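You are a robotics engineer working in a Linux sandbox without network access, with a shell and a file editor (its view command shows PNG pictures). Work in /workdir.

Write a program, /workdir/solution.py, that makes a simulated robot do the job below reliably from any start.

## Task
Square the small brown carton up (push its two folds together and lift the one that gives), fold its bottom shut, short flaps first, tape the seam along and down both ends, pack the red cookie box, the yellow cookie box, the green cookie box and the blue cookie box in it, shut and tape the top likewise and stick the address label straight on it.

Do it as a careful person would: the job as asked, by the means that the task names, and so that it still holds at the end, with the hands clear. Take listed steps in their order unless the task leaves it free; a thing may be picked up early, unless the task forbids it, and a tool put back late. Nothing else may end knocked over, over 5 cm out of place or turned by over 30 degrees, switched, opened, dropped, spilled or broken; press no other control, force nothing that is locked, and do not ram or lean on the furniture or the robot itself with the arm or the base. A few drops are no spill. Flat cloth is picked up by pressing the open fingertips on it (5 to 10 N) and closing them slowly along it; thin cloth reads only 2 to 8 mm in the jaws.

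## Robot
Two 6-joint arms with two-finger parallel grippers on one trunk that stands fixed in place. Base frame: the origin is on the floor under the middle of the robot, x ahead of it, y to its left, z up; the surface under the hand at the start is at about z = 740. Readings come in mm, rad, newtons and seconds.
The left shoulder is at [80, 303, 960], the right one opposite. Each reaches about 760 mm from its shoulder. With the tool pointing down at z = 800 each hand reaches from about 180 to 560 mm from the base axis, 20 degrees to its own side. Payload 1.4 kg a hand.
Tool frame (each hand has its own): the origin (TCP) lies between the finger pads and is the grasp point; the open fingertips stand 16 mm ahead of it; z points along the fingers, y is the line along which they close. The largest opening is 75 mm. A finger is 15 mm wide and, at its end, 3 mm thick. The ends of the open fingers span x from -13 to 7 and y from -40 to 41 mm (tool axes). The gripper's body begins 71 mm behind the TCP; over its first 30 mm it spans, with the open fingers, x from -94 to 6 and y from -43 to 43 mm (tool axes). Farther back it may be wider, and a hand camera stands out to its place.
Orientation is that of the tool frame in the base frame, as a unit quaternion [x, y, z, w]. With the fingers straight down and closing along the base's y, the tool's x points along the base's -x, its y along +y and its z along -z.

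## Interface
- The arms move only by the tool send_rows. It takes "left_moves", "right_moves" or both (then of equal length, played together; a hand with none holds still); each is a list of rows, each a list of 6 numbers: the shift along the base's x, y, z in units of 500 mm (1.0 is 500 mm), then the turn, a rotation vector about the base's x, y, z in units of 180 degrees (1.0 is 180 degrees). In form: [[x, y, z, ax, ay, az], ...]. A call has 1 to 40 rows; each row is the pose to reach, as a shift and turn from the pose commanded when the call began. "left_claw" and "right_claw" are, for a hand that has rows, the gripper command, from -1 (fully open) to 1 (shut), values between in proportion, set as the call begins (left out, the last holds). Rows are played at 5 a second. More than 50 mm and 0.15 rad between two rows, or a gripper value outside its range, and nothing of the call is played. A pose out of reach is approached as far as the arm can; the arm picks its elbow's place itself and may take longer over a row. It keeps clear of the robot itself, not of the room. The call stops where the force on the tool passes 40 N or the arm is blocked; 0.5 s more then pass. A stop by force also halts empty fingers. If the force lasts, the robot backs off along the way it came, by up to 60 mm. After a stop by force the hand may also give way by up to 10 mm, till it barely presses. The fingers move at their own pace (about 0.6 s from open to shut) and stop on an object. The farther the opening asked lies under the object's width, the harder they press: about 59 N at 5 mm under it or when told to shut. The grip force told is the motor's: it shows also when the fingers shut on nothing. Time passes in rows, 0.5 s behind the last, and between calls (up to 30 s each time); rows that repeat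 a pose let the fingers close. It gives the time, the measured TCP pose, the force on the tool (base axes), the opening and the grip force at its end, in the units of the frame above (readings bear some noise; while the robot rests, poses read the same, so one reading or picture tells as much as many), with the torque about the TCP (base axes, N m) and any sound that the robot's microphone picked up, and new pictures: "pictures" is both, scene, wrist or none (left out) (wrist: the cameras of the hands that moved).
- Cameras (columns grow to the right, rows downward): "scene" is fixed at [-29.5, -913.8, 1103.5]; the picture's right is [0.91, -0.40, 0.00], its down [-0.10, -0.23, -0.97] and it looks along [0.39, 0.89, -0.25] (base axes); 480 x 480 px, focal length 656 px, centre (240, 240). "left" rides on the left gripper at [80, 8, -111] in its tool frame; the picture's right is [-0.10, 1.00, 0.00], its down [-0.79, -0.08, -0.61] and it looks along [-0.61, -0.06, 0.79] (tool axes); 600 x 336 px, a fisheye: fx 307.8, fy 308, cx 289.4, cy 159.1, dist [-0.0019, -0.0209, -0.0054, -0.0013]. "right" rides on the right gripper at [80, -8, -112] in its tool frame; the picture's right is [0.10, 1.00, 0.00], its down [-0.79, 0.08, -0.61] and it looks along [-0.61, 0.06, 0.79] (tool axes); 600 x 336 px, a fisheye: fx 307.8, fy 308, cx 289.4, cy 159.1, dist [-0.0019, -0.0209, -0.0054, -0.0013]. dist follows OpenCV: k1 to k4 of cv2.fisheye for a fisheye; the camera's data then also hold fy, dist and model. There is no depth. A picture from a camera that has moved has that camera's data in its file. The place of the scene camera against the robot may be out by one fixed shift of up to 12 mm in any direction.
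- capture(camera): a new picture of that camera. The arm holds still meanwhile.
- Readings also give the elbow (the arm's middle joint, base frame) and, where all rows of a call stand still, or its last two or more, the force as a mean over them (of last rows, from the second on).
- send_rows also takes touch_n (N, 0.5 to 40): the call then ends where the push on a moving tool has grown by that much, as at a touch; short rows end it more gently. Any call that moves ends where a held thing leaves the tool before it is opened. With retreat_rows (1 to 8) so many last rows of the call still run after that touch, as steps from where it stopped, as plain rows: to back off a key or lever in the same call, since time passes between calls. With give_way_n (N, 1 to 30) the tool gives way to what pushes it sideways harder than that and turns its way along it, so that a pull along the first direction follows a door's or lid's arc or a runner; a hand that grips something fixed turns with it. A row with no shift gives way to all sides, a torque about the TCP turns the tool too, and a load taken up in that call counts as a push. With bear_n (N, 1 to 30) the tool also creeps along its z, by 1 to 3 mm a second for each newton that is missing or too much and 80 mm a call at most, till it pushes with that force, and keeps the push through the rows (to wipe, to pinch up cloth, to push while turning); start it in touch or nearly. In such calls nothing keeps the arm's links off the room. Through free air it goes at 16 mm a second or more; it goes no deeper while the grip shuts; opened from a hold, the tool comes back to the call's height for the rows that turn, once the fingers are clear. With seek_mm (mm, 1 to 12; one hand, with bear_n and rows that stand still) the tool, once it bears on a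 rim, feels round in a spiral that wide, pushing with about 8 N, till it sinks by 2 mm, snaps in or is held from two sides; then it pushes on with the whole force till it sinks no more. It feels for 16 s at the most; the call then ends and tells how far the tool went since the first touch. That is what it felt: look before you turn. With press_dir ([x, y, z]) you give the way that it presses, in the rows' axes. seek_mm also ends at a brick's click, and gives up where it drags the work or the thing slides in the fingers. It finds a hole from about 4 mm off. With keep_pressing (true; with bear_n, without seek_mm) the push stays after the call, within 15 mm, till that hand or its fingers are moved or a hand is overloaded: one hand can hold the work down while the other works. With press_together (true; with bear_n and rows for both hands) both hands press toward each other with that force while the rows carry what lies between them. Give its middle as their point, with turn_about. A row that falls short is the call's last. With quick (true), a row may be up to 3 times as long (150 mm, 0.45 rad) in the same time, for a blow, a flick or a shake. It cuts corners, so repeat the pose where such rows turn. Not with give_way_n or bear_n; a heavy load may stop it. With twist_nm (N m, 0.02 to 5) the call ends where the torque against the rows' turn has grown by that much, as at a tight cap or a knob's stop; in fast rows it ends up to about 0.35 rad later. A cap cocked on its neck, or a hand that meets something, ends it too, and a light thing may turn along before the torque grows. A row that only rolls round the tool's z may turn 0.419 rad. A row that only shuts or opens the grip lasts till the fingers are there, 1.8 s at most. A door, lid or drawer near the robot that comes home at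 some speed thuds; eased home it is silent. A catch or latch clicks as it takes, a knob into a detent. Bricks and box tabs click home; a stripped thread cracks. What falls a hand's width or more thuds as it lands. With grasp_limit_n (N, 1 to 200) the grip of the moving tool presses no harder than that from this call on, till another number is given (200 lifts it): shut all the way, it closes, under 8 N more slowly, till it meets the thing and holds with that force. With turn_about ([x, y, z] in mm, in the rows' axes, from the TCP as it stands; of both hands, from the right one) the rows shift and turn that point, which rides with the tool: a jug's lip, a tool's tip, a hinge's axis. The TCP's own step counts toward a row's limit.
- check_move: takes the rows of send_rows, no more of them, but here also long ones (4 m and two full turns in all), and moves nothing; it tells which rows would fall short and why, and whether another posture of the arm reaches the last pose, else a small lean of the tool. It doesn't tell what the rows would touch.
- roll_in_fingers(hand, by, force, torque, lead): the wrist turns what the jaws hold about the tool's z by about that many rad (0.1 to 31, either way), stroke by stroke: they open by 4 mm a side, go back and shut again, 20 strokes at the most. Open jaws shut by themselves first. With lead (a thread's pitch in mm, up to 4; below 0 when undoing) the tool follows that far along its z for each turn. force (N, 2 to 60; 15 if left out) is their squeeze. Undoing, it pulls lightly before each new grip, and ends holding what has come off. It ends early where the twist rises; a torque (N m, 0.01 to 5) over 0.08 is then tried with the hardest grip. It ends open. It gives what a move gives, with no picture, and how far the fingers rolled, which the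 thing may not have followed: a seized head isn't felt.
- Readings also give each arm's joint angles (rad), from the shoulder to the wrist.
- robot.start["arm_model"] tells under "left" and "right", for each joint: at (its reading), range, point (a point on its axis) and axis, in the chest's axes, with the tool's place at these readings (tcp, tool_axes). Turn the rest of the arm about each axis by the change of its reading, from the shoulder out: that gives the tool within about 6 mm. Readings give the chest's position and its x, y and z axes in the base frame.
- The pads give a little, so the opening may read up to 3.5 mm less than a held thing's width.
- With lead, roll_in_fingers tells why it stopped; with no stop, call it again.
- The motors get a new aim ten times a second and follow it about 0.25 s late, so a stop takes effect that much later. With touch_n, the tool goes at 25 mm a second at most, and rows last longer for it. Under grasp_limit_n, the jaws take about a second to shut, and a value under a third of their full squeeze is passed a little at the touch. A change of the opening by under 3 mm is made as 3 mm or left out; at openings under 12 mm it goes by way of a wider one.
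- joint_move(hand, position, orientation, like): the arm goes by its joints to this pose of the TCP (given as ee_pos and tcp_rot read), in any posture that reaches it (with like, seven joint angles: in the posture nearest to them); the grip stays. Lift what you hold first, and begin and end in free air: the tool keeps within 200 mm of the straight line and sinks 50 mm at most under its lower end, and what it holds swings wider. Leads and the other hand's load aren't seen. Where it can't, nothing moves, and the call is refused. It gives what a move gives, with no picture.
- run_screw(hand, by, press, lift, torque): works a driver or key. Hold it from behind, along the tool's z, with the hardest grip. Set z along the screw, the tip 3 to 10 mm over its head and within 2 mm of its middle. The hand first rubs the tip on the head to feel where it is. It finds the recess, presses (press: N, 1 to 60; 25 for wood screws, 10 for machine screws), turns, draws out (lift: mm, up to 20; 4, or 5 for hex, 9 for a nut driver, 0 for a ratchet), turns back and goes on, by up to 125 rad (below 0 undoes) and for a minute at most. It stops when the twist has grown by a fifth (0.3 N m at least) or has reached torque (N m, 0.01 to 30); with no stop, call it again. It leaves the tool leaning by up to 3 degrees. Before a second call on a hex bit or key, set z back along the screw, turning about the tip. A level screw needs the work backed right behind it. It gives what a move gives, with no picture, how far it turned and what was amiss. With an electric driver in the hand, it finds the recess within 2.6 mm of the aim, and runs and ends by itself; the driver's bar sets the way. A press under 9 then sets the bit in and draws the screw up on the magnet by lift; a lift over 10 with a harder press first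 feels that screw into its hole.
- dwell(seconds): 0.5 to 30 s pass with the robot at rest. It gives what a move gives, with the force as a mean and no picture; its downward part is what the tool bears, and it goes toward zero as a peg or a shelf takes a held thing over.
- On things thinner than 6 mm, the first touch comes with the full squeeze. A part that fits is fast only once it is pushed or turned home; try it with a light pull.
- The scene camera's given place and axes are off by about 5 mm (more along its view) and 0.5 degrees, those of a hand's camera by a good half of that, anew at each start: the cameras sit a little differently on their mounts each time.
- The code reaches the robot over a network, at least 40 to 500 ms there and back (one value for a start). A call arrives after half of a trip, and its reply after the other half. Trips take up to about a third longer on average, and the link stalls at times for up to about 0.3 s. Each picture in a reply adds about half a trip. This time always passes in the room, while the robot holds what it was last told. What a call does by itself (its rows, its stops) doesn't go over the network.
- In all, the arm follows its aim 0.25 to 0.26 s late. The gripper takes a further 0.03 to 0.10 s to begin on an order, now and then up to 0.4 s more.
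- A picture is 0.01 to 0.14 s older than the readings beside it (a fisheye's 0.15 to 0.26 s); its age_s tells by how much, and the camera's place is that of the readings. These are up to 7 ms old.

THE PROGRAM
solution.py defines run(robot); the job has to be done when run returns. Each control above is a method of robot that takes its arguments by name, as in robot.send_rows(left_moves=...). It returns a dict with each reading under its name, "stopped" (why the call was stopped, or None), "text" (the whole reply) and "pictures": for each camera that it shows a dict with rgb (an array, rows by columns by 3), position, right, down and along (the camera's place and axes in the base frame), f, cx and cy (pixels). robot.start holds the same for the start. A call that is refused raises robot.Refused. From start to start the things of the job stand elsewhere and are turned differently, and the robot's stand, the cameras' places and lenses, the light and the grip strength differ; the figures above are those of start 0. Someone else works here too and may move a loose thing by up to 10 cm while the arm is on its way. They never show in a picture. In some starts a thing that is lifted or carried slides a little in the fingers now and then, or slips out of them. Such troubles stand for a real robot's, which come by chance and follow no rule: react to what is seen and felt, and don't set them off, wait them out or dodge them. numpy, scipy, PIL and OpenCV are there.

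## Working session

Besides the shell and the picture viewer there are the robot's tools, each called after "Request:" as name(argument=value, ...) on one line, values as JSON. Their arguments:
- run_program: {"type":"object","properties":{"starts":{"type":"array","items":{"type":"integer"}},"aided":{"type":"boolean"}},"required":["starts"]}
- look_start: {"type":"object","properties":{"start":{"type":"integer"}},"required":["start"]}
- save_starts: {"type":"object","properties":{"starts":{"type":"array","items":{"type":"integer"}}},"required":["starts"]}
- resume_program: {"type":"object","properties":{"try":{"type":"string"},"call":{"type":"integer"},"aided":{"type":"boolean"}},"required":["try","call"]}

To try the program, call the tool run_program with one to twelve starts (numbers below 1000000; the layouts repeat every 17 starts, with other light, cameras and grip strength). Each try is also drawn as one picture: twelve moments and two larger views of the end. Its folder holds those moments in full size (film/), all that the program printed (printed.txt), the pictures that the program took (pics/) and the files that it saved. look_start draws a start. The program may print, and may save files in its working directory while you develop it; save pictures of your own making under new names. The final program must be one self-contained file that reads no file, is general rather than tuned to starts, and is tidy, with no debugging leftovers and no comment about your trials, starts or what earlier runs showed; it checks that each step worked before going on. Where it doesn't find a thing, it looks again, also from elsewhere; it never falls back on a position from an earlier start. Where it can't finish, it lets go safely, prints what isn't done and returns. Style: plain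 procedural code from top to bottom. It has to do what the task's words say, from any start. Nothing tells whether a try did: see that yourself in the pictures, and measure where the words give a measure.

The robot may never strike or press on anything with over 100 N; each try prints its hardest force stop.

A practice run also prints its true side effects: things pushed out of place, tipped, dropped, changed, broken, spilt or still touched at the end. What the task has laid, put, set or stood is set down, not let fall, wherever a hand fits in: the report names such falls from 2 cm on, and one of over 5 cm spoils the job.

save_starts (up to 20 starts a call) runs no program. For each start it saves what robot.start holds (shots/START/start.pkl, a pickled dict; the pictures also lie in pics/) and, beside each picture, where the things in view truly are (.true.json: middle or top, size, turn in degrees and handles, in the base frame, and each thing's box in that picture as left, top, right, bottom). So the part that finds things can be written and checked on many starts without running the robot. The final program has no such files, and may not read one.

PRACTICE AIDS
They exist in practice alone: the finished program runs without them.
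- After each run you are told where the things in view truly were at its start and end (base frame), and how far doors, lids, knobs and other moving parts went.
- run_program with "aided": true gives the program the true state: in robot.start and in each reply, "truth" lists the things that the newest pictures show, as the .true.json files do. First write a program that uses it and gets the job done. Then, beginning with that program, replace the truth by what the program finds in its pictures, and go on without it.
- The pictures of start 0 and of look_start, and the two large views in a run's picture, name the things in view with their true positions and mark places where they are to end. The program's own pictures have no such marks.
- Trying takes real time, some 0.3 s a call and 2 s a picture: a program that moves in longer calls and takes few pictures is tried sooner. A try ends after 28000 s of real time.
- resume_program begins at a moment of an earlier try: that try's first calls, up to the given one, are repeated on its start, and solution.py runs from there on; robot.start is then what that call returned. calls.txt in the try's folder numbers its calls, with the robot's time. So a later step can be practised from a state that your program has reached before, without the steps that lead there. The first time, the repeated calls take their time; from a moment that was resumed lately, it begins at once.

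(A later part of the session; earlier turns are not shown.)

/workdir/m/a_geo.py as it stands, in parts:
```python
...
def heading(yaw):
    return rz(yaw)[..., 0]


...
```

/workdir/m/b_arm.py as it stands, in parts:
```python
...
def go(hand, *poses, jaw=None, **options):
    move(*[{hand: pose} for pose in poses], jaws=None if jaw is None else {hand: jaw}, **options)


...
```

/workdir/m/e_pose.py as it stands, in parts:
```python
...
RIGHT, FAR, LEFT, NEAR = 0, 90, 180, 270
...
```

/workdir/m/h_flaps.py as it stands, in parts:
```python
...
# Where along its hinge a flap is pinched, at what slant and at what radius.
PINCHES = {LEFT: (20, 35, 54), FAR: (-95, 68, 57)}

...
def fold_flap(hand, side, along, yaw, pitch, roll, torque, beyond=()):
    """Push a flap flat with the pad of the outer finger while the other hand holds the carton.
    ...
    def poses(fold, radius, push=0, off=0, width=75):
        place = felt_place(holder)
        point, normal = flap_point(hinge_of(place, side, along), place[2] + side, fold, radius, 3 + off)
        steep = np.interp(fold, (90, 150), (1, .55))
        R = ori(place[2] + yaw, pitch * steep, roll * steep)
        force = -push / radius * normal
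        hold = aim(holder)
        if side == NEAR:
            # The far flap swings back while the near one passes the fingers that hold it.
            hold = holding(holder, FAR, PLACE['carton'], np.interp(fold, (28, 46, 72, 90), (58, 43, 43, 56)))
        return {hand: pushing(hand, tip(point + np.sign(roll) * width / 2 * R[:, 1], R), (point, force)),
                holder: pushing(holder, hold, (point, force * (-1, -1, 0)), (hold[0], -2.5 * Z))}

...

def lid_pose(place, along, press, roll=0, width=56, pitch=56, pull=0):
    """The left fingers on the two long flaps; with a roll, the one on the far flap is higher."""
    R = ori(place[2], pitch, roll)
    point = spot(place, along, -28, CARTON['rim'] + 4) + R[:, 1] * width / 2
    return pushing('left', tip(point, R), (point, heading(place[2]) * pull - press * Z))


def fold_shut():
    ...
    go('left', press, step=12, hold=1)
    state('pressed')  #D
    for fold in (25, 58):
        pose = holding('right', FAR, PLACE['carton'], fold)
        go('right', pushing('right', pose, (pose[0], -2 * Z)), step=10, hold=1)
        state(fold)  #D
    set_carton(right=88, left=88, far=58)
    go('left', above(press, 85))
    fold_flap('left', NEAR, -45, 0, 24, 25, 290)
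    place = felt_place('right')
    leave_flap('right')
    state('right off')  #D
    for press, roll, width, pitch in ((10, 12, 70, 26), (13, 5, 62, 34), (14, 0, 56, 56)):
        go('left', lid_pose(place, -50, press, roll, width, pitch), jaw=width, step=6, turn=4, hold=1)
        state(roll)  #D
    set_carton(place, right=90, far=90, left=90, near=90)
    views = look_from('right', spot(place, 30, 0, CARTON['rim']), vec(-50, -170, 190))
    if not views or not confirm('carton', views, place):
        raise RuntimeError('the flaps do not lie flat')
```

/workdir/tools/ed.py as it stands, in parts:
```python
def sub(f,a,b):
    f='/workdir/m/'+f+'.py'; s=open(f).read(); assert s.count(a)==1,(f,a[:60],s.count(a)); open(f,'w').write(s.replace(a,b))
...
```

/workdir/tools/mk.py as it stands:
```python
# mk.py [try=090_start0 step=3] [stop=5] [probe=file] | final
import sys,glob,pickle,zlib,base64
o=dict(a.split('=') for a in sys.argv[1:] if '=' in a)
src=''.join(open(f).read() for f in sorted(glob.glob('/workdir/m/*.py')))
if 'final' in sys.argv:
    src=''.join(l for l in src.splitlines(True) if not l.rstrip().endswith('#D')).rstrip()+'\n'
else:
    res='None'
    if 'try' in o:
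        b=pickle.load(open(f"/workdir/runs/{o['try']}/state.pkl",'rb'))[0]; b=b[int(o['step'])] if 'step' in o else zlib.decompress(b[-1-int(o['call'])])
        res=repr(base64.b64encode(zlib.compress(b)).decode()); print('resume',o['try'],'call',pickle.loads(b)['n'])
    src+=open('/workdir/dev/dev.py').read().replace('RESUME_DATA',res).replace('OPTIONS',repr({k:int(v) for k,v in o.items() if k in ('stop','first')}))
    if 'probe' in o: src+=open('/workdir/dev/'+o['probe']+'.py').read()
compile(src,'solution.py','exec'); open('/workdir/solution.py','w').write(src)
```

```bash
cd /workdir && cat > /tmp/e.py <<'E'
exec(open('tools/ed.py').read())
sub('h_flaps','FAR: (-95, 68, 57)','FAR: (-95, 72, 57)')
sub('h_flaps','(28, 46, 72, 90), (58, 43, 43, 56)','(28, 46, 66, 84), (58, 49, 49, 57)')
sub('h_flaps',"fold_flap('left', NEAR, -45, 0, 24, 25, 290)","fold_flap('left', NEAR, -45, 0, 24, 35, 290)")
sub('h_flaps',"""    for press, roll, width, pitch in ((10, 12, 70, 26), (13, 5, 62, 34), (14, 0, 56, 56)):
        go('left', lid_pose(place, -50, press, roll, width, pitch), jaw=width, step=6, turn=4, hold=1)""",
"""    for along, press, roll, width, pitch in ((-50, 10, 12, 70, 26), (-58, 13, 5, 62, 32), (-66, 14, 0, 56, 39)):
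        go('left', lid_pose(place, along, press, roll, width, pitch), jaw=width, step=6, turn=4, hold=1)""")
sub('h_flaps',"def lid_pose(place, along, press, roll=0, width=56, pitch=56, pull=0):","def lid_pose(place, along, press, roll, width, pitch):")
sub('h_flaps',"(point, heading(place[2]) * pull - press * Z))","(point, -press * Z))")
E
cat tools/ed.py; python3 /tmp/e.py; grep -n "NEAR, -45\|lid_pose" m/*.py; tools/l 117_start7 150 190 | cut -c1-150 | tail -22
```

```text
def sub(f,a,b):
    f='/workdir/m/'+f+'.py'; s=open(f).read(); assert s.count(a)==1,(f,a[:60],s.count(a)); open(f,'w').write(s.replace(a,b))
def fn(f,name,new):
    "replace a whole function"
    import re
    f='/workdir/m/'+f+'.py'; s=open(f).read(); m=re.search(r'^def %s\(.*?\n\n\n'%name,s,re.S|re.M); assert m,name
    open(f,'w').write(s[:m.start()]+(new.strip('\n')+'\n\n\n' if new else '')+s[m.end():])
def add(f,new): open('/workdir/m/'+f+'.py','a').write(new.strip('\n')+'\n\n\n')
m/h_flaps.py:125:def lid_pose(place, along, press, roll, width, pitch):
m/h_flaps.py:162:    fold_flap('left', NEAR, -45, 0, 24, 35, 290)
m/h_flaps.py:167:        go('left', lid_pose(place, along, press, roll, width, pitch), jaw=width, step=6, turn=4, hold=1)
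#171 58 l d[-4 0 -3] F[1 -1 2] w75 r d[-2 -1 -4] F[0 0 4] w2 mid [413 -18 866] y-89 t90 th87 Bb57 Lb95 Rb95
#175 r 47.9 [406.5 -14.5 -86.9]
#175 (0, 20, 290) l d[7 2 0] F[-6 2 -1] w75 r d[-7 3 -4] F[5 0 2] w2 mid [409 -16 866] y-88 t90 th88 Bb59 Fb13 Lb87 Rb89
#176 r 45.9 [415.7 -17.2 -88.7]
#176 (40, 20, 211) l d[-8 -1 0] F[-6 2 2] w75 r d[0 -1 -4] F[4 0 0] w2 mid [418 -18 865] y-90 t90 th88 Bb48 Bt3 Fb14 Lb87 Rb89
#177 r 46.7 [415.8 -17. -88.6]
#177 (40, 35, 291) l d[-7 0 -5] F[-6 1 2] w75 r d[0 -1 -3] F[4 1 0] w2 mid [418 -20 865] y-90 t90 th88 Bb48 Bt3 Fb29 Lb87 Rb88
#178 r 46.7 [416. -17.2 -88.7]
#178 (55, 54, 309) l d[-6 -1 -6] F[-4 -1 5] w75 r d[0 -1 -4] F[2 0 1] w2 mid [418 -20 865] y-90 t90 th88 Bb43 Fb50 Lb88 Rb88
#179 r 44.0 [421. -19.1 -89.6]
#179 (74, 58, 312) l d[-6 -3 8] F[-6 2 11] w75 r d[4 -4 -5] F[4 2 0] w2 mid [422 -22 865] y-91 t90 th89 Bb45 Fb55 Lb88 Rb88
#180 r 45.1 [420.3 -19.4 -89.6]
#180 (78, 77, 374) l d[-6 -2 -2] F[-4 0 6] w75 r d[3 -4 -5] F[3 1 1] w2 mid [422 -22 865] y-91 t90 th88 Bb48 Fb74 Lb89 Rb88
#181 r 42.5 [420.1 -19.8 -89.7]
#181 (90, 91, 377) l d[-5 -2 -2] F[-1 0 8] w75 r d[3 -4 -4] F[1 1 3] w2 mid [420 -22 865] y-91 t90 th88 Bb56 Fb90 Lb90 Rb90
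#183 right off l d[-5 -2 -2] F[-1 0 9] w75 r d[0 0 -1] F[0 2 -2] w14 mid [420 -22 865] y-91 t90 th88 Bb56 Fb90 Lb90 Rb90
#184 12 l d[-2 -4 -3] F[-1 -1 9] w70 r d[0 -1 -1] F[0 0 -1] w14 mid [422 -22 865] y-90 t90 th87 Bb70 Fb90 Lb90 Rb90
#185 5 l d[-2 0 -4] F[-1 0 13] w62 r d[0 -1 -1] F[1 0 -1] w14 mid [418 -22 865] y-90 t90 th87 Bb84 Fb90 Lb90 Rb90
#186 0 l d[-2 2 -3] F[1 0 14] w56 r d[0 -1 -1] F[1 1 -2] w14 mid [420 -22 865] y-90 t90 th87 Bb90 Fb90 Lb90 Rb90
#188 carton [421. -19.2 -90.2 -0.7] 0.88 miss [1.5 2.3 0.1]
#188 == 5 taking the tape gun t 365 cpu 30
#190 gun [356.2 -254.4 11.9] 0.87 miss [-0.8 -0.4 -0.1]
```

```bash
cd /workdir && python3 tools/mk.py
```

```text
(no output)
```

Request:
run_program(starts=[1,3,4,5,6,7], aided=true)

```text
start 1: the program ran to its end; ended at 357 s after 190 calls; force stops 0; side effects: post carton back bottom is still touched; post carton front bottom is still touched; picture: runs/119_start1/film.png
truly, at the start (base frame, mm): small brown carton middle [412.0, 87.0, 741.0], turned -90.0 degrees; red cookie box middle [355.0, 397.0, 759.0], turned 170.0 degrees; small brown carton inside top [368.0, 88.0, 818.0], turned -90.0 degrees; yellow cookie box middle [361.0, 302.0, 759.0], turned 106.0 degrees; green cookie box middle [568.0, 343.0, 759.0], turned 70.0 degrees; blue cookie box middle [588.0, 241.0, 759.0], turned -162.0 degrees; address label middle [493.0, -393.0, 815.0], turned -90.0 degrees; small brown carton back bottom flap middle [323.0, -62.0, 750.0], turned to 0.0 degrees (shut 90.0, open 0.0); small brown carton front bottom flap middle [324.0, 88.0, 741.0], turned to 0.0 degrees (shut 90.0, open 0.0); small brown carton back wall middle [411.0, -63.0, 750.0], turned to 178.0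 degrees (shut 90.0, open 0.0); small brown carton left bottom flap middle [328.0, 113.0, 748.0], turned to 0.0 degrees (shut 90.0, open 0.0); small brown carton left wall middle [412.0, 112.0, 748.0], turned to 2.0 degrees (shut 90.0, open 0.0); small brown carton back top flap middle [499.0, -63.0, 750.0], turned to 0.0 degrees (shut 90.0, open 0.0); small brown carton front top flap middle [500.0, 87.0, 741.0], turned to 0.0 degrees (shut 90.0, open 0.0); small brown carton left top flap middle [497.0, 112.0, 748.0], turned to 0.0 degrees (shut 90.0, open 0.0); red tape gun middle [418.0, -269.0, 769.0], turned 10.0 degrees
truly, at the end (base frame, mm): small brown carton middle [345.0, -16.0, 865.0], turned -92.0 degrees; red cookie box middle [355.0, 397.0, 759.0], turned 170.0 degrees; small brown carton inside top [421.0, -19.0, 910.0], turned -92.0 degrees; yellow cookie box middle [424.0, 477.0, 759.0], turned -83.0 degrees; green cookie box middle [568.0, 343.0, 759.0], turned 70.0 degrees; blue cookie box middle [517.0, 487.0, 759.0], turned -60.0 degrees; address label middle [493.0, -393.0, 815.0], turned -90.0 degrees; small brown carton left bottom flap middle [422.0, 41.0, 912.0], turned to 90.0 degrees (shut 90.0, open 0.0); small brown carton front bottom flap middle [383.0, -17.0, 915.0], turned to 90.3 degrees (shut 90.0, open 0.0); small brown carton left wall middle [425.0, 79.0, 865.0], turned to 87.4 degrees (shut 90.0, open 0.0); small brown carton back bottom flap middle [460.0, -27.0, 915.0], turned to 90.3 degrees (shut 90.0, open 0.0); small brown carton back wall middle [497.0, -29.0, 865.0], turned to 92.6 degrees (shut 90.0, open 0.0); small brown carton right bottom flap middle [420.0, -86.0, 912.0], turned to 90.0 degrees (shut 90.0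, open 0.0); small brown carton left top flap middle [425.0, 79.0, 781.0], turned to 0.0 degrees (shut 90.0, open 0.0); small brown carton right wall middle [417.0, -124.0, 865.0], turned to 87.4 degrees (shut 90.0, open 0.0); small brown carton front top flap middle [344.0, -16.0, 778.0], turned to -1.7 degrees (shut 90.0, open 0.0)
truly, parts that move: small brown carton back bottom flap turns from 90 (shut) to 0 (open) degrees: 0 at the start, -8.5 to 90.3 on the way, 90.3 at the end; small brown carton front bottom flap turns from 90 (shut) to 0 (open) degrees: 0 at the start, -0.7 to 90.3 on the way, 90.3 at the end; small brown carton back wall turns from 90 (shut) to 0 (open) degrees: 178 at the start, 45 to 178 on the way, 92.6 at the end; small brown carton left bottom flap turns from 90 (shut) to 0 (open) degrees: 0 at the start, -0.2 to 152.5 on the way, 90 at the end; small brown carton left wall turns from 90 (shut) to 0 (open) degrees: 2 at the start, 2 to 135 on the way, 87.4 at the end; small brown carton back top flap turns from 90 (shut) to 0 (open) degrees: 0 at the start, -0.2 to 4.2 on the way, 4.2 at the end; small brown carton front top flap turns from 90 (shut) to 0 (open) degrees: 0 at the start, -4.2 to 1.3 on the way, -1.7 at the end; small brown carton left top flap turns from 90 (shut) to 0 (open) degrees: 0 at the start, 0 to 0 on the way, 0 at the end
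FAIL 5 # 190 the tape gun could not be taken

start 3: the program ran to its end; ended at 538 s after 252 calls; force stops 0; side effects: post carton back bottom is still touched; picture: runs/119_start3/film.png
truly, at the start (base frame, mm): small brown carton middle [326.0, 75.0, 741.0], turned -86.0 degrees; red cookie box middle [322.0, 368.0, 759.0], turned -81.0 degrees; small brown carton inside top [281.0, 72.0, 818.0], turned -86.0 degrees; yellow cookie box middle [338.0, 258.0, 759.0], turned -169.0 degrees; green cookie box middle [434.0, 375.0, 759.0], turned -44.0 degrees; blue cookie box middle [499.0, 221.0, 759.0], turned -153.0 degrees; address label middle [442.0, -398.0, 815.0], turned -86.0 degrees; small brown carton back bottom flap middle [248.0, -80.0, 750.0], turned to 0.0 degrees (shut 90.0, open 0.0); small brown carton back wall middle [336.0, -75.0, 750.0], turned to 178.0 degrees (shut 90.0, open 0.0); small brown carton front bottom flap middle [238.0, 69.0, 741.0], turned to 0.0 degrees (shut 90.0, open 0.0); small brown carton left bottom flap middle [240.0, 95.0, 748.0], turned to 0.0 degrees (shut 90.0, open 0.0); small brown carton left wall middle [324.0, 100.0, 748.0], turned to 2.0 degrees (shut 90.0, open 0.0); small brown carton right bottom flap middle [253.0, -105.0, 744.0], turned to -0.0 degrees (shut 90.0, open 0.0); small brown carton right wall middle [337.0, -100.0, 744.0], turned to 2.0 degrees (shut 90.0, open 0.0); small brown carton back top flap middle [423.0, -69.0, 750.0], turned to 0.0 degrees (shut 90.0, open 0.0); small brown carton front top flap middle [414.0, 81.0, 741.0], turned to 0.0 degrees (shut 90.0, open 0.0)
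truly, at the end (base frame, mm): small brown carton middle [334.0, -22.0, 865.0], turned -86.0 degrees; red cookie box middle [322.0, 368.0, 759.0], turned -81.0 degrees; small brown carton inside top [410.0, -16.0, 910.0], turned -86.0 degrees; yellow cookie box middle [500.0, 402.0, 759.0], turned -131.0 degrees; green cookie box middle [410.0, 431.0, 759.0], turned 79.0 degrees; blue cookie box middle [327.0, 502.0, 759.0], turned -62.0 degrees; address label middle [442.0, -398.0, 815.0], turned -86.0 degrees; small brown carton right bottom flap middle [416.0, -83.0, 912.0], turned to 90.0 degrees (shut 90.0, open 0.0); small brown carton left wall middle [403.0, 82.0, 865.0], turned to 87.4 degrees (shut 90.0, open 0.0); small brown carton left bottom flap middle [404.0, 44.0, 912.0], turned to 90.2 degrees (shut 90.0, open 0.0); small brown carton right wall middle [417.0, -121.0, 865.0], turned to 87.4 degrees (shut 90.0, open 0.0); small brown carton back bottom flap middle [449.0, -20.0, 915.0], turned to 90.3 degrees (shut 90.0, open 0.0); small brown carton front bottom flap middle [371.0, -19.0, 915.0], turned to 90.3 degrees (shut 90.0, open 0.0); small brown carton left top flap middle [403.0, 81.0, 781.0], turned to 0.7 degrees (shut 90.0, open 0.0); small brown carton back wall middle [487.0, -17.0, 865.0], turned to 92.6 degrees (shut 90.0, open 0.0); small brown carton right top flap middle [417.0, -121.0, 781.0], turned to -0.0 degrees (shut 90.0, open 0.0)
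truly, parts that move: small brown carton back bottom flap turns from 90 (shut) to 0 (open) degrees: 0 at the start, -7.8 to 90.3 on the way, 90.3 at the end; small brown carton back wall turns from 90 (shut) to 0 (open) degrees: 178 at the start, 45 to 178 on the way, 92.6 at the end; small brown carton front bottom flap turns from 90 (shut) to 0 (open) degrees: 0 at the start, -0.3 to 90.3 on the way, 90.3 at the end; small brown carton left bottom flap turns from 90 (shut) to 0 (open) degrees: 0 at the start, -0.6 to 151.7 on the way, 90.2 at the end; small brown carton left wall turns from 90 (shut) to 0 (open) degrees: 2 at the start, 2 to 135 on the way, 87.4 at the end; small brown carton right bottom flap turns from 90 (shut) to 0 (open) degrees: -0 at the start, -0 to 151.3 on the way, 90 at the end; small brown carton right wall turns from 90 (shut) to 0 (open) degrees: 2 at the start, 2 to 135 on the way, 87.4 at the end; small brown carton back top flap turns from 90 (shut) to 0 (open) degrees: 0 at the start, -0.3 to 3.4 on the way, 1.3 at the end
FAIL 8 # 252 the carton slid from between the hands

start 4: the program ran to its end; ended at 727 s after 312 calls; force stops 0; side effects: post carton front top is still touched; picture: runs/119_start4/film.png
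truly, at the start (base frame, mm): small brown carton middle [456.0, 30.0, 741.0], turned -101.0 degrees; red cookie box middle [437.0, 376.0, 759.0], turned -102.0 degrees; small brown carton inside top [412.0, 39.0, 818.0], turned -101.0 degrees; yellow cookie box middle [543.0, 223.0, 759.0], turned 1.0 degrees; green cookie box middle [688.0, 219.0, 759.0], turned 95.0 degrees; blue cookie box middle [632.0, -95.0, 759.0], turned -161.0 degrees; address label middle [447.0, -472.0, 815.0], turned -91.0 degrees; small brown carton left bottom flap middle [378.0, 71.0, 748.0], turned to 0.0 degrees (shut 90.0, open 0.0); label feeder middle [473.0, -472.0, 777.0], turned -91.0 degrees; small brown carton front bottom flap middle [370.0, 47.0, 741.0], turned to 0.0 degrees (shut 90.0, open 0.0); small brown carton left wall middle [461.0, 55.0, 748.0], turned to 2.0 degrees (shut 90.0, open 0.0); red tape gun middle [425.0, -311.0, 769.0], turned 6.0 degrees; small brown carton left top flap middle [544.0, 38.0, 748.0], turned to 0.0 degrees (shut 90.0, open 0.0); small brown carton front top flap middle [542.0, 13.0, 741.0], turned to 0.0 degrees (shut 90.0, open 0.0); small brown carton back bottom flap middle [340.0, -100.0, 750.0], turned to 0.0 degrees (shut 90.0, open 0.0); small brown carton right bottom flap middle [339.0, -125.0, 744.0], turned to -0.0 degrees (shut 90.0, open 0.0)
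truly, at the end (base frame, mm): small brown carton middle [436.0, 43.0, 794.0], turned -126.0 degrees; red cookie box middle [384.0, 145.0, 766.0], turned 53.0 degrees; green cookie box middle [688.0, 219.0, 759.0], turned 95.0 degrees; address label middle [447.0, -472.0, 815.0], turned -91.0 degrees; small brown carton right top flap middle [315.0, 8.0, 881.0], turned to 3.8 degrees (shut 90.0, open 0.0); small brown carton front top flap middle [437.0, 45.0, 882.0], turned to 0.9 degrees (shut 90.0, open 0.0); small brown carton right wall middle [312.0, 4.0, 796.0], turned to 87.4 degrees (shut 90.0, open 0.0); small brown carton back top flap middle [310.0, 130.0, 882.0], turned to 0.8 degrees (shut 90.0, open 0.0); small brown carton front bottom flap middle [405.0, 65.0, 744.0], turned to 90.0 degrees (shut 90.0, open 0.0); small brown carton left top flap middle [433.0, 169.0, 876.0], turned to 0.8 degrees (shut 90.0, open 0.0); small brown carton back wall middle [309.0, 129.0, 794.0], turned to 92.6 degrees (shut 90.0, open 0.0); small brown carton left wall middle [432.0, 168.0, 791.0], turned to 87.4 degrees (shut 90.0, open 0.0); small brown carton left bottom flap middle [410.0, 135.0, 746.0], turned to 89.7 degrees (shut 90.0, open 0.0); red tape gun middle [567.0, -239.0, 769.0], turned 71.0 degrees; carton leaflet middle [815.0, -125.0, 873.0], turned -90.0 degrees
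truly, parts that move: small brown carton left bottom flap turns from 90 (shut) to 0 (open) degrees: 0 at the start, 0 to 152.9 on the way, 89.7 at the end; small brown carton front bottom flap turns from 90 (shut) to 0 (open) degrees: 0 at the start, 0 to 90.3 on the way, 90 at the end; small brown carton left wall turns from 90 (shut) to 0 (open) degrees: 2 at the start, 2 to 135 on the way, 87.4 at the end; small brown carton left top flap turns from 90 (shut) to 0 (open) degrees: 0 at the start, 0 to 0.9 on the way, 0.8 at the end; small brown carton front top flap turns from 90 (shut) to 0 (open) degrees: 0 at the start, -2.5 to 3.5 on the way, 0.9 at the end; small brown carton back bottom flap turns from 90 (shut) to 0 (open) degrees: 0 at the start, -9 to 90.3 on the way, 90 at the end; small brown carton right bottom flap turns from 90 (shut) to 0 (open) degrees: -0 at the start, -0 to 150.6 on the way, 89.7 at the end; small brown carton right wall turns from 90 (shut) to 0 (open) degrees: 2 at the start, 2 to 92.4 on the way, 87.4 at the end
FAIL 9 # 312 a pose lies out of the left arm's reach

start 5: the program ran to its end; ended at 871 s after 413 calls; force stops 0; side effects: none; picture: runs/119_start5/film.png
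truly, at the start (base frame, mm): small brown carton middle [377.0, 119.0, 741.0], turned -64.0 degrees; red cookie box middle [331.0, 358.0, 759.0], turned 132.0 degrees; small brown carton inside top [337.0, 100.0, 818.0], turned -64.0 degrees; yellow cookie box middle [512.0, 396.0, 759.0], turned -14.0 degrees; green cookie box middle [354.0, 485.0, 759.0], turned 62.0 degrees; blue cookie box middle [575.0, 224.0, 759.0], turned 159.0 degrees; address label middle [606.0, -375.0, 815.0], turned -100.0 degrees; small brown carton back bottom flap middle [362.0, -54.0, 750.0], turned to 0.0 degrees (shut 90.0, open 0.0); small brown carton front bottom flap middle [297.0, 81.0, 741.0], turned to 0.0 degrees (shut 90.0, open 0.0); small brown carton left bottom flap middle [290.0, 105.0, 748.0], turned to 0.0 degrees (shut 90.0, open 0.0); small brown carton back wall middle [442.0, -16.0, 750.0], turned to 178.0 degrees (shut 90.0, open 0.0); small brown carton left wall middle [366.0, 141.0, 748.0], turned to 2.0 degrees (shut 90.0, open 0.0); small brown carton back top flap middle [521.0, 22.0, 750.0], turned to 0.0 degrees (shut 90.0, open 0.0); red tape gun middle [371.0, -275.0, 769.0], turned 11.0 degrees; small brown carton front top flap middle [456.0, 157.0, 741.0], turned to 0.0 degrees (shut 90.0, open 0.0); small brown carton left top flap middle [442.0, 178.0, 748.0], turned to 0.0 degrees (shut 90.0, open 0.0)
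truly, at the end (base frame, mm): small brown carton middle [495.0, -15.0, 791.0], turned -90.0 degrees; red cookie box middle [391.0, 38.0, 765.0], turned -92.0 degrees; small brown carton inside top [419.0, -15.0, 747.0], turned -90.0 degrees; yellow cookie box middle [464.0, 28.0, 765.0], turned -93.0 degrees; green cookie box middle [462.0, -71.0, 765.0], turned 88.0 degrees; blue cookie box middle [390.0, -74.0, 765.0], turned -88.0 degrees; address label middle [606.0, -375.0, 815.0], turned -100.0 degrees; red tape gun middle [366.0, -274.0, 769.0], turned 12.0 degrees; small brown carton right top flap middle [417.0, -81.0, 838.0], turned to 90.0 degrees (shut 90.0, open 0.0); small brown carton right wall middle [418.0, -119.0, 791.0], turned to 88.0 degrees (shut 90.0, open 0.0); small brown carton back top flap middle [380.0, -20.0, 841.0], turned to 90.3 degrees (shut 90.0, open 0.0); small brown carton back wall middle [342.0, -20.0, 791.0], turned to 92.0 degrees (shut 90.0, open 0.0); small brown carton right bottom flap middle [417.0, -81.0, 745.0], turned to 89.7 degrees (shut 90.0, open 0.0); small brown carton front top flap middle [457.0, -15.0, 841.0], turned to 90.3 degrees (shut 90.0, open 0.0); small brown carton back bottom flap middle [380.0, -20.0, 741.0], turned to 90.0 degrees (shut 90.0, open 0.0); small brown carton left top flap middle [420.0, 46.0, 838.0], turned to 90.0 degrees (shut 90.0, open 0.0)
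truly, parts that move: small brown carton back bottom flap turns from 90 (shut) to 0 (open) degrees: 0 at the start, -7.9 to 90.3 on the way, 90 at the end; small brown carton front bottom flap turns from 90 (shut) to 0 (open) degrees: 0 at the start, -1.1 to 90.3 on the way, 90 at the end; small brown carton left bottom flap turns from 90 (shut) to 0 (open) degrees: 0 at the start, 0 to 152 on the way, 89.7 at the end; small brown carton back wall turns from 90 (shut) to 0 (open) degrees: 178 at the start, 45 to 178 on the way, 92 at the end; small brown carton left wall turns from 90 (shut) to 0 (open) degrees: 2 at the start, 2 to 135 on the way, 88 at the end; small brown carton back top flap turns from 90 (shut) to 0 (open) degrees: 0 at the start, -1.6 to 90.3 on the way, 90.3 at the end; small brown carton front top flap turns from 90 (shut) to 0 (open) degrees: 0 at the start, -3.7 to 90.3 on the way, 90.3 at the end; small brown carton left top flap turns from 90 (shut) to 0 (open) degrees: 0 at the start, 0 to 134.4 on the way, 90 at the end
FAIL 14 # 413 a pose lies out of the left arm's reach

start 6: the program ran to its end; ended at 424 s after 221 calls; force stops 0; side effects: post carton back bottom is still touched; post carton front bottom is still touched; picture: runs/119_start6/film.png
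truly, at the start (base frame, mm): small brown carton middle [434.0, 146.0, 741.0], turned -87.0 degrees; red cookie box middle [251.0, 297.0, 759.0], turned -131.0 degrees; small brown carton inside top [389.0, 144.0, 818.0], turned -87.0 degrees; yellow cookie box middle [368.0, 337.0, 759.0], turned -101.0 degrees; green cookie box middle [305.0, 485.0, 759.0], turned 66.0 degrees; blue cookie box middle [510.0, 350.0, 759.0], turned -75.0 degrees; address label middle [523.0, -371.0, 815.0], turned -87.0 degrees; small brown carton back bottom flap middle [353.0, -8.0, 750.0], turned to 0.0 degrees (shut 90.0, open 0.0); small brown carton front bottom flap middle [346.0, 141.0, 741.0], turned to 0.0 degrees (shut 90.0, open 0.0); small brown carton back wall middle [441.0, -4.0, 750.0], turned to 178.0 degrees (shut 90.0, open 0.0); small brown carton left bottom flap middle [348.0, 167.0, 748.0], turned to 0.0 degrees (shut 90.0, open 0.0); small brown carton left wall middle [432.0, 171.0, 748.0], turned to 2.0 degrees (shut 90.0, open 0.0); small brown carton back top flap middle [529.0, 0.0, 750.0], turned to 0.0 degrees (shut 90.0, open 0.0); red tape gun middle [401.0, -223.0, 769.0], turned 18.0 degrees; small brown carton front top flap middle [521.0, 150.0, 741.0], turned to 0.0 degrees (shut 90.0, open 0.0); small brown carton left top flap middle [517.0, 175.0, 748.0], turned to 0.0 degrees (shut 90.0, open 0.0)
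truly, at the end (base frame, mm): small brown carton middle [337.0, -15.0, 865.0], turned -92.0 degrees; red cookie box middle [251.0, 297.0, 759.0], turned -131.0 degrees; small brown carton inside top [413.0, -17.0, 910.0], turned -92.0 degrees; yellow cookie box middle [516.0, 487.0, 759.0], turned 121.0 degrees; green cookie box middle [305.0, 485.0, 759.0], turned 66.0 degrees; blue cookie box middle [419.0, 438.0, 759.0], turned -164.0 degrees; address label middle [523.0, -371.0, 815.0], turned -87.0 degrees; small brown carton left bottom flap middle [414.0, 44.0, 912.0], turned to 90.0 degrees (shut 90.0, open 0.0); small brown carton right bottom flap middle [412.0, -83.0, 912.0], turned to 90.0 degrees (shut 90.0, open 0.0); small brown carton front bottom flap middle [375.0, -16.0, 915.0], turned to 90.3 degrees (shut 90.0, open 0.0); small brown carton back bottom flap middle [458.0, -24.0, 936.0], turned to 56.9 degrees (shut 90.0, open 0.0); small brown carton right wall middle [410.0, -121.0, 865.0], turned to 88.1 degrees (shut 90.0, open 0.0); small brown carton left wall middle [416.0, 82.0, 865.0], turned to 88.1 degrees (shut 90.0, open 0.0); small brown carton back wall middle [489.0, -25.0, 865.0], turned to 91.9 degrees (shut 90.0, open 0.0); small brown carton right top flap middle [409.0, -121.0, 781.0], turned to -0.0 degrees (shut 90.0, open 0.0); small brown carton left top flap middle [416.0, 82.0, 781.0], turned to -0.0 degrees (shut 90.0, open 0.0)
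truly, parts that move: small brown carton back bottom flap turns from 90 (shut) to 0 (open) degrees: 0 at the start, -6.9 to 58.9 on the way, 56.9 at the end; small brown carton front bottom flap turns from 90 (shut) to 0 (open) degrees: 0 at the start, -0.9 to 90.3 on the way, 90.3 at the end; small brown carton back wall turns from 90 (shut) to 0 (open) degrees: 178 at the start, 45 to 178 on the way, 91.9 at the end; small brown carton left bottom flap turns from 90 (shut) to 0 (open) degrees: 0 at the start, 0 to 152 on the way, 90 at the end; small brown carton left wall turns from 90 (shut) to 0 (open) degrees: 2 at the start, 2 to 135 on the way, 88.1 at the end; small brown carton back top flap turns from 90 (shut) to 0 (open) degrees: 0 at the start, 0 to 2.5 on the way, 2.3 at the end; small brown carton front top flap turns from 90 (shut) to 0 (open) degrees: 0 at the start, -0.2 to 1.2 on the way, -0.2 at the end; small brown carton left top flap turns from 90 (shut) to 0 (open) degrees: 0 at the start, 0 to 0 on the way, -0 at the end
FAIL 4 # 221 a flap did not fold

start 7: the program ran to its end; ended at 963 s after 437 calls; force stops 0; side effects: none; picture: runs/119_start7/film.png
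truly, at the start (base frame, mm): small brown carton middle [285.0, 96.0, 741.0], turned -95.0 degrees; red cookie box middle [230.0, 405.0, 759.0], turned -48.0 degrees; small brown carton inside top [241.0, 100.0, 818.0], turned -95.0 degrees; yellow cookie box middle [247.0, 292.0, 759.0], turned -172.0 degrees; green cookie box middle [467.0, 402.0, 759.0], turned 163.0 degrees; blue cookie box middle [483.0, 228.0, 759.0], turned 123.0 degrees; address label middle [501.0, -419.0, 815.0], turned -78.0 degrees; small brown carton back wall middle [272.0, -54.0, 750.0], turned to 178.0 degrees (shut 90.0, open 0.0); small brown carton left wall middle [287.0, 121.0, 748.0], turned to 2.0 degrees (shut 90.0, open 0.0); small brown carton back bottom flap middle [184.0, -46.0, 750.0], turned to 0.0 degrees (shut 90.0, open 0.0); small brown carton front bottom flap middle [197.0, 103.0, 741.0], turned to 0.0 degrees (shut 90.0, open 0.0); small brown carton left bottom flap middle [203.0, 128.0, 748.0], turned to 0.0 degrees (shut 90.0, open 0.0); small brown carton back top flap middle [359.0, -61.0, 750.0], turned to 0.0 degrees (shut 90.0, open 0.0); small brown carton front top flap middle [373.0, 88.0, 741.0], turned to 0.0 degrees (shut 90.0, open 0.0); small brown carton left top flap middle [371.0, 113.0, 748.0], turned to 0.0 degrees (shut 90.0, open 0.0); red tape gun middle [357.0, -254.0, 769.0], turned 12.0 degrees
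truly, at the end (base frame, mm): small brown carton middle [492.0, -14.0, 791.0], turned -90.0 degrees; address label middle [380.0, -16.0, 843.0], turned 0.0 degrees; red tape gun middle [353.0, -253.0, 769.0], turned 13.0 degrees; small brown carton right top flap middle [415.0, -80.0, 838.0], turned to 90.0 degrees (shut 90.0, open 0.0); small brown carton right wall middle [416.0, -118.0, 791.0], turned to 88.1 degrees (shut 90.0, open 0.0); small brown carton left top flap middle [416.0, 47.0, 838.0], turned to 90.0 degrees (shut 90.0, open 0.0); small brown carton left wall middle [415.0, 85.0, 791.0], turned to 88.1 degrees (shut 90.0, open 0.0); small brown carton back top flap middle [377.0, -19.0, 841.0], turned to 90.3 degrees (shut 90.0, open 0.0); label feeder middle [527.0, -414.0, 777.0], turned -78.0 degrees; small brown carton back wall middle [339.0, -20.0, 791.0], turned to 91.9 degrees (shut 90.0, open 0.0); small brown carton front top flap middle [454.0, -14.0, 841.0], turned to 90.2 degrees (shut 90.0, open 0.0)
truly, parts that move: small brown carton back wall turns from 90 (shut) to 0 (open) degrees: 178 at the start, 45 to 178 on the way, 91.9 at the end; small brown carton left wall turns from 90 (shut) to 0 (open) degrees: 2 at the start, 2 to 135 on the way, 88.1 at the end; small brown carton back bottom flap turns from 90 (shut) to 0 (open) degrees: 0 at the start, -10.3 to 90.3 on the way, 90 at the end; small brown carton front bottom flap turns from 90 (shut) to 0 (open) degrees: 0 at the start, 0 to 90.3 on the way, 90 at the end; small brown carton left bottom flap turns from 90 (shut) to 0 (open) degrees: 0 at the start, -1 to 152 on the way, 89.7 at the end; small brown carton back top flap turns from 90 (shut) to 0 (open) degrees: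 0 at the start, -0.4 to 90.3 on the way, 90.3 at the end; small brown carton front top flap turns from 90 (shut) to 0 (open) degrees: 0 at the start, -3.3 to 90.2 on the way, 90.2 at the end; small brown carton left top flap turns from 90 (shut) to 0 (open) degrees: 0 at the start, -0.2 to 134.4 on the way, 90 at the end
OK to 15 # 437
```

```bash
cd /workdir; for s in 1 3 4 5 6 7; do echo "--- $s"; N=700 tools/s 119_start$s; done; tools/l 119_start1 186 191; tools/l 119_start3 240 253
```

```text
--- 1
#0 =0; #64 =1; #95 =2; #116 =3; #123 =4; #188 =5; #190 FAIL the tape gun could not be taken ['take_gun'];

--- 3
#0 =0; #64 =1; #106 =2; #127 =3; #130 ! stopped in row 5 (right hand): the held thing left the tool; the commanded pose is now the measured one; #135 =4; #198 =5; #214 =6; #241 =7; #245 =8; #252 FAIL the carton slid from between the hands ['turn_over'];

--- 4
#0 =0; #64 =1; #88 weak blue [330.3 170. 50. ] 0.20; #88 weak blue [330.3 170. 50. ] 0.20; #117 =2; #138 =3; #141 ! stopped in row 4 (right hand): the held thing left the tool; the commanded pose is now the measured one; #146 =4; #209 =5; #225 =6; #253 =7; #257 =8; #270 =9; #312 REACH left [687. 229. 803.8] [1.2 82.7 13.9 56. 55.3 -71.2]; #312 FAIL a pose lies out of the left arm's reach ['pack', 'rearrange', 'take_cookie', 'go', 'move', 'make_rows'];

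--- 5
#0 =0; #21 lag left [15.8 -2.4 -2.2]; #23 lag left [9. -8.2 -7.2]; #64 =1; #84 =2; #105 =3; #108 ! stopped in row 6 (right hand): the held thing left the tool; the commanded pose is now the measured one; #113 =4; #176 =5; #192 =6; #219 =7; #223 =8; #236 =9; #261 low slack left -5.6 [-9. 74. 22. 87. 93. -24.]; #262 low slack left -2.1 [-7. 71. 26. 85. 94. -26.]; #296 =10; #363 =11; #370 =12; #395 =13; #410 =14; #413 REACH left [393.6 84.7 997.1] [31.7 41.2 43.9 94.9 74.4 -40.4]; #413 FAIL a pose lies out of the left arm's reach ['stick_label', 'peel_label', 'travel', 'go', 'move', 'make_rows'];

--- 6
#0 =0; #64 =1; #114 =2; #149 =3; #152 ! stopped in row 7 (right hand): the held thing left the tool; the commanded pose is now the measured one; #157 =4; #221 FAIL a flap did not fold ['fold_shut', 'fold_flap'];

--- 7
#0 =0; #64 =1; #95 =2; #116 =3; #119 ! stopped in row 4 (right hand): the held thing left the tool; the commanded pose is now the measured one; #124 =4; #187 =5; #203 =6; #230 =7; #234 =8; #247 =9; #297 =10; #366 =11; #373 =12; #398 =13; #413 =14;

#186 0 l d[-7 -9 -2] F[-2 -3 12] w55 r d[-1 0 -3] F[-1 0 -1] w14 mid [421 -22 865] y-92 t90 th87 Bb90 Fb90 Lb90 Rb90
#188 carton [422.4 -22. -92.4 -0.7] 0.94 miss [1.4 0.5 -0.2]
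#188 == 5 taking the tape gun t 353 cpu 26
#190 gun [418.1 -267.2 10.2] 0.90 miss [0.1 1.8 0.2]
#190 FAIL the tape gun could not be taken ['take_gun']
#241 (-130, 55, 60, 0, 0) rol [-126 2 56] e61 ln-1 y-0 g [-3 -1 5] F [1 3 -3] c [416 -22] -92
#241 == 7 laying the tape gun aside t 506 cpu 31
#245 gun down [330.7 -323.4 55.1] [329. -326. 769.] y55.0 t0
#245 == 8 turning the carton over t 520 cpu 32
#247 carton [414.3 -19.3 -93.9 -1.5] 0.86 miss [-1.7 2.2 -1.6]
#251 squeezed l d[-12 -14 0] F[0 0 0] w0 r d[3 8 69] F[0 -2 28] w0 mid [408 -38 872] y-86 t90 th87 Bb90 Fb90 Lb90 Rb90
#252 lifted l d[-10 -15 0] F[1 0 -1] w0 r d[-11 11 19] F[-1 0 4] w0 mid [410 -20 865] y-86 t90 th87 Bb90 Fb90 Lb90 Rb90
#252 FAIL the carton slid from between the hands ['turn_over']
```

```bash
cd /workdir && tools/l 119_start6 200 212 | grep -v '^#[0-9]* r ' | cut -c1-140; tools/l 119_start4 300 313;  tools/l 119_start5 408 414
```

```text
#200 left it l d[1 2 2] F[-4 1 -2] w15 r d[-1 1 -4] F[0 -1 2] w2 mid [408 -15 865] y-90 t90 th87 Lb87 Rb86
#202 pressed l d[-2 1 3] F[0 1 7] w75 r d[-1 1 -4] F[1 1 2] w2 mid [407 -16 865] y-90 t90 th88 Lb93 Rb95
#203 25 l d[-2 0 3] F[1 0 6] w75 r d[0 -1 -3] F[2 -1 2] w2 mid [407 -16 866] y-91 t90 th87 Bb24 Lb93 Rb94
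#204 58 l d[-1 -1 3] F[1 1 6] w75 r d[1 0 -3] F[0 0 3] w2 mid [408 -16 866] y-90 t90 th87 Bb57 Lb93 Rb94
#208 (0, 18, 290) l d[4 1 0] F[-6 1 -1] w75 r d[-6 3 -4] F[6 -1 2] w2 mid [402 -15 866] y-89 t90 th88 Bb59 Fb12 Lb87 Rb89
#209 (38, 18, 219) l d[-6 0 0] F[-6 1 4] w75 r d[1 -2 -4] F[2 -1 0] w2 mid [412 -18 865] y-91 t90 th88 Bb54 Fb13 Lb87 Rb89
#210 (38, 35, 299) l d[-6 0 -5] F[-7 1 4] w75 r d[0 -1 -4] F[6 1 0] w2 mid [412 -18 865] y-92 t90 th88 Bb53 Fb32 Lb87 Rb88
#211 (55, 54, 310) l d[-6 -1 -5] F[-5 1 5] w75 r d[0 -2 -4] F[2 2 1] w2 mid [412 -18 865] y-92 t90 th89 Bb50 Fb56 Lb88 Rb88
#212 (74, 77, 314) l d[-7 -1 -6] F[-1 0 5] w75 r d[0 -3 -4] F[2 0 2] w2 mid [410 -20 865] y-92 t90 th88 Bb52 Fb84 Lb90 Rb89
#300 yellow [441. 103. 766.] y51.0 t1 0.25
#300 out l d[0 -1 0] F[1 -1 0] w61 r d[6 1 8] F[-1 -2 -1] w2 mid [372 86 794] y-126 t90 th87 Rt4
#302 blue [498.3 488. 163. ] 0.79 miss [4.3 1. 0. ]
#305 took blue (180, -8, 8) 54.6 [493. 484. 808.] y162.0 t0
#307 blue [329. 53. 778.] y-126.0 t8
#307 in l d[0 0 6] F[0 1 2] w55 r d[5 1 7] F[-1 -2 0] w2 t90 th87 Rt4
#310 blue [330. 52. 769.] y-126.0 t2 0.48
#310 out l d[0 0 -1] F[1 0 0] w60 r d[5 1 7] F[-1 -2 0] w2 mid [372 86 794] y-126 t90 th87 Rt4
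#310 carry green [685.3 219.3 96.7] left (180, 40, 16) [410.9 432.3 78.9]
#312 green [692.2 219.6 94.9] 1.00 miss [4.2 0.6 -0.1]
#312 REACH left [687. 229. 803.8] [1.2 82.7 13.9 56. 55.3 -71.2]
#312 FAIL a pose lies out of the left arm's reach ['pack', 'rearrange', 'take_cookie', 'go', 'move', 'make_rows']
#408 dragged gun [372. -273.7 12.3] [366. -274. 769.] y12.0 t0
#410 gun [366. -273.2 12.8] 0.92 miss [0. 0.8 0.8]
#410 == 14 sticking the label on t 862 cpu 41
#412 label [607.4 -375.7 169.4] 0.94 miss [1.4 -0.7 179.4]
#413 REACH left [393.6 84.7 997.1] [31.7 41.2 43.9 94.9 74.4 -40.4]
#413 FAIL a pose lies out of the left arm's reach ['stick_label', 'peel_label', 'travel', 'go', 'move', 'make_rows']
```

```bash
cd /workdir && tools/l 119_start6 213 216 | cut -c1-140; for s in 1 3 4 5 6 7; do grep -E '^#[0-9]+ \((90|[0-9]+), [0-9]+, [0-9]+\) l' runs/119_start$s/log.txt | awk '{gsub(/[(,)]/,""); if ($3>72) printf "%s:%s/%s ", $1,$3,$(NF-3)$(NF-2)$(NF-1)$NF}'; echo; done | cut -c1-600; grep -h label runs/119_start*/log.txt | cut -c1-100; cat m/f_cookie.py
```

```text
#213 r 38.4 [415. -21.7 -91.3]
#213 (90, 83, 301) l d[-5 -1 3] F[-2 1 12] w75 r d[3 -4 -3] F[3 1 3] w2 mid [412 -20 865] y-92 t90 th88 Bb57 Fb90 Lb90 Rb90
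#214 r 38.5 [415.5 -21.8 -91.4]
#214 (90, 83, 330) l d[-9 1 3] F[-5 2 10] w75 r d[3 -5 -3] F[2 1 2] w2 mid [412 -20 865] y-92 t90 th88 Bb57 Fb90 Lb90 Rb90
#215 r 38.9 [415.5 -21.8 -91.4]
#215 (90, 83, 356) l d[-9 0 3] F[-5 1 11] w75 r d[3 -5 -3] F[2 2 2] w2 mid [413 -20 865] y-92 t90 th88 Bb57 Fb90 Lb90 Rb90
#216 r 39.0 [415.5 -21.8 -91.4]
#216 (90, 83, 385) l d[-9 0 3] F[-4 1 13] w75 r d[3 -5 -3] F[2 0 3] w2 mid [413 -20 865] y-92 t90 th88 Bb57 Fb90 Lb90 Rb90
#142:79/y-88t90th88Rb76 #143:92/y-88t90th88Rb90 #162:95/t90th92Lb97Rb86 #180:85/Bb56Fb86Lb90Rb89 #181:88/Bb57Fb90Lb90Rb90 
#154:79/y-88t90th88Rb79 #155:95/y-88t90th88Rb95 #172:73/t90th92Lb68Rb86 #173:94/t90th92Lb94Rb86 #190:80/Bb53Fb82Lb90Rb89 #191:88/Bb56Fb90Lb90Rb90 
#165:78/y-89t90th89Rb79 #166:95/y-89t90th89Rb97 #183:79/t90th92Lb79Rb86 #184:93/t90th92Lb96Rb86 #201:79/Bb52Fb81Lb89Rb89 #202:87/Bb57Fb90Lb90Rb90 
#132:74/y-89t90th88Rb73 #133:94/y-89t90th88Rb94 #150:76/t90th92Lb73Rb86 #151:93/t90th92Lb95Rb86 #168:73/Bb50Fb75Lb89Rb88 #169:87/Bb57Fb90Lb90Rb90 #317:99/y-89t90th87Rt95 #335:77/t90th87Lt73Rt76 #336:80/t90th87Lt76Rt76 #337:82/t90th87Lt78Rt76 #338:85/t90th87Lt82Rt76 #356:91/Bt90Ft57Lt90Rt90 
#176:78/y-90t90th90Rb78 #177:96/y-90t90th90Rb96 #195:98/t90th92Lb105Rb86 #212:77/Bb52Fb84Lb90Rb89 #213:83/Bb57Fb90Lb90Rb90 #214:83/Bb57Fb90Lb90Rb90 #215:83/Bb57Fb90Lb90Rb90 #216:83/Bb57Fb90Lb90Rb90 #217:84/Bb57Fb90Lb90Rb90 #218:83/Bb57Fb90Lb90Rb90 #219:85/Bb57Fb90Lb90Rb90 #220:83/Bb57Fb90Lb90Rb90 #221:84/Bb57Fb90Lb90Rb90 
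#143:81/t90th89Bb-3Rb79 #144:97/t90th89Bb-3Rb95 #161:74/t90th92Lb67Rb86 #162:90/t90th92Lb88Rb86 #179:75/Bb50Fb74Lb89Rb89 #180:91/Bb56Fb90Lb90Rb90 #323:85/y-87t90th87Rt81 #340:80/t90th87Lt74Rt76 #341:88/t90th87Lt83Rt76 #359:95/Bt90Ft55Lt90Rt90 
#64 label [492.6 -394.8 -0.6] 0.79 miss [-0.4 -1.8 -0.6]
#64 label [440.9 -397.7 3.4] 0.69 miss [-1.1 0.3 -0.6]
#64 label [447.3 -474.2 -1.4] 0.51 miss [0.3 -2.2 -0.4]
#64 label [603.3 -373.5 169.4] 0.66 miss [-2.7 1.5 179.4]
#410 == 14 sticking the label on t 862 cpu 41
#412 label [607.4 -375.7 169.4] 0.94 miss [1.4 -0.7 179.4]
#413 FAIL a pose lies out of the left arm's reach ['stick_label', 'peel_label', 'travel', 'go', 'mov
#64 label [522.4 -371.5 1.3] 0.65 miss [-0.6 -0.5 -1.7]
#64 label [499.1 -417.1 12.8] 0.80 miss [-1.9 1.9 0.8]
#413 == 14 sticking the label on t 899 cpu 43
#415 label [501.3 -418.8 12.3] 0.96 miss [0.3 0.2 0.3]
#418 label [500.1 -420.6 12.5] 1.00 miss [-0.9 -1.6 0.5]
# ---------------------------------------------------------------- moving cookie boxes about

PACK_PITCH = -8


def cookie_pose(place, turn, pitch, roll=0):
    return tip(spot(place, up=22), ori(place[2] + turn, pitch, roll))


def cookie_grips(hand, name, place, pitches=(PACK_PITCH, 5, 18, 30, 40, 50, 60), rolls=(0, 8, -8, 16, -16, 24, -24, 32, -32), spare=4):
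    """The (turn, pitch, roll) with which a hand can take a cookie box at this place, plain ones first."""
    for style in [(turn, pitch, roll) for roll in rolls for pitch in pitches for turn in (0, 180)]:
        pose = cookie_pose(place, *style)
        if fits(hand, (pose, above(pose, 45)), 75, (name, 'arm'), spare + 1, spare):
            yield style


def take_cookie(hand, name, style, goal):
    """Grasp a cookie box and carry it to a pose; False if it has moved, did not come along or slipped out."""
    travel(hand, above(cookie_pose(PLACE[name], *style), 45), jaw=75, hold=1)
    if confirm(name, [look(hand)], PLACE[name]):
        pose = cookie_pose(PLACE[name], *style)
        go(hand, above(pose, 30), pose, step=15, hold=1)
        del SOLID[name]
        with suppress(Slipped):
            if 46 < grip(hand, 0, 15) < 58:
                go(hand, above(pose, 50), step=20)
                log('took', name, style, opening(hand), truth(name))  #D
                ARM[hand]['load'] = np.array([(*(vec(u, n, -2) @ ori(0, style[1]) + 16 * Z), 22) for u in (-26, 0, 26) for n in (-11, 11)])
                travel(hand, goal)
                if opening(hand) > 46:
                    return True
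        grip(hand, 75)
        drop_load(hand)
        shift(hand, Z * max(0, TABLE + 100 - aim(hand)[0][2]))
        PLACE[name] = vec(*aim(hand)[0][:2], 0)
    sight(name)
    return False


def drop_load(hand):
    ARM[hand]['load'] = np.zeros((0, 4))


def free_places(name):
    """Places on the table with room for a cookie box, those near the left hand first."""
    places = np.random.default_rng(0).uniform((200, -250, 0), (720, 535, 180), (4000, 3))
    centres = np.c_[places[:, :2], np.full(len(places), TABLE + 10)]
    places = places[np.min([box_distance(centres, box) for box in around(name)], 0) > 66]
    return sorted((place for place in places if on_table(place) > 20), key=lambda place: length(place[:2] - (410, 430)))


def carry_plans(name, wishes):
    """Ways to carry a cookie box, as (hand, grip, new place, pose there), for each (hand, test of a place) in turn."""
    for hand, wanted in wishes:
        styles = list(cookie_grips(hand, name, PLACE[name]))
        for place in filter(wanted, free_places(name) if styles else []):
            for style in styles[:4]:
                for end in cookie_grips(hand, name, place, style[1:2], (0,), 7):
                    yield hand, style, place, cookie_pose(place, *end)


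def packing_grips(name, place, spare):
    return cookie_grips('left', name, place, (PACK_PITCH,), (0, 8, -8), spare)


def packable(name, place, spare):
    return any(packing_grips(name, place, spare))


def rearrange(name, good):
    """Carry a cookie box, if need be from one hand to the other, until good(place, margin) holds."""
    def handy(place):
        return any(cookie_grips('left', name, place, rolls=(0,), spare=8))

    for _ in range(6):
        if good(PLACE[name], 0):
            return
        wishes = [('left', lambda place: good(place, 12) and packable(name, place, 7)), ('left', lambda place: good(place, 12))]
        plan = next(carry_plans(name, wishes + [(hand, handy) for hand in HANDS if not handy(PLACE[name])]), None)
        if plan is None:
            break
        hand, style, place, pose = plan
        log('carry', name, PLACE[name], hand, style, place)  #D
        if ARM[hand]['holds']:
            leave_flap(hand)
        make_way(OTHER[hand])
        if take_cookie(hand, name, style, above(pose, 45)):
            with suppress(Slipped):
                go(hand, above(pose, 1), step=12, hold=1)
            grip(hand, 75)
            drop_load(hand)
            put(name, place)
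            go(hand, above(pose, 45), hold=1)
            if not confirm(name, [look(hand)], place):
                sight(name)
    raise RuntimeError(f'the {name} cookie box could not be moved to a good place')


def make_room(zone):
    """Move the cookie boxes out of these boxes, to where the left hand gets at them."""
    def good(place, margin):
        return (min(box_distance(spot(place, u), box) for box in zone for u in (-18, 18)) > 27 + margin
                and place[1] > 180 + 8 * margin and any(cookie_grips('left', name, place)))

    for name in sorted(COOKIES, key=lambda name: -PLACE[name][1]):
        rearrange(name, good)
```

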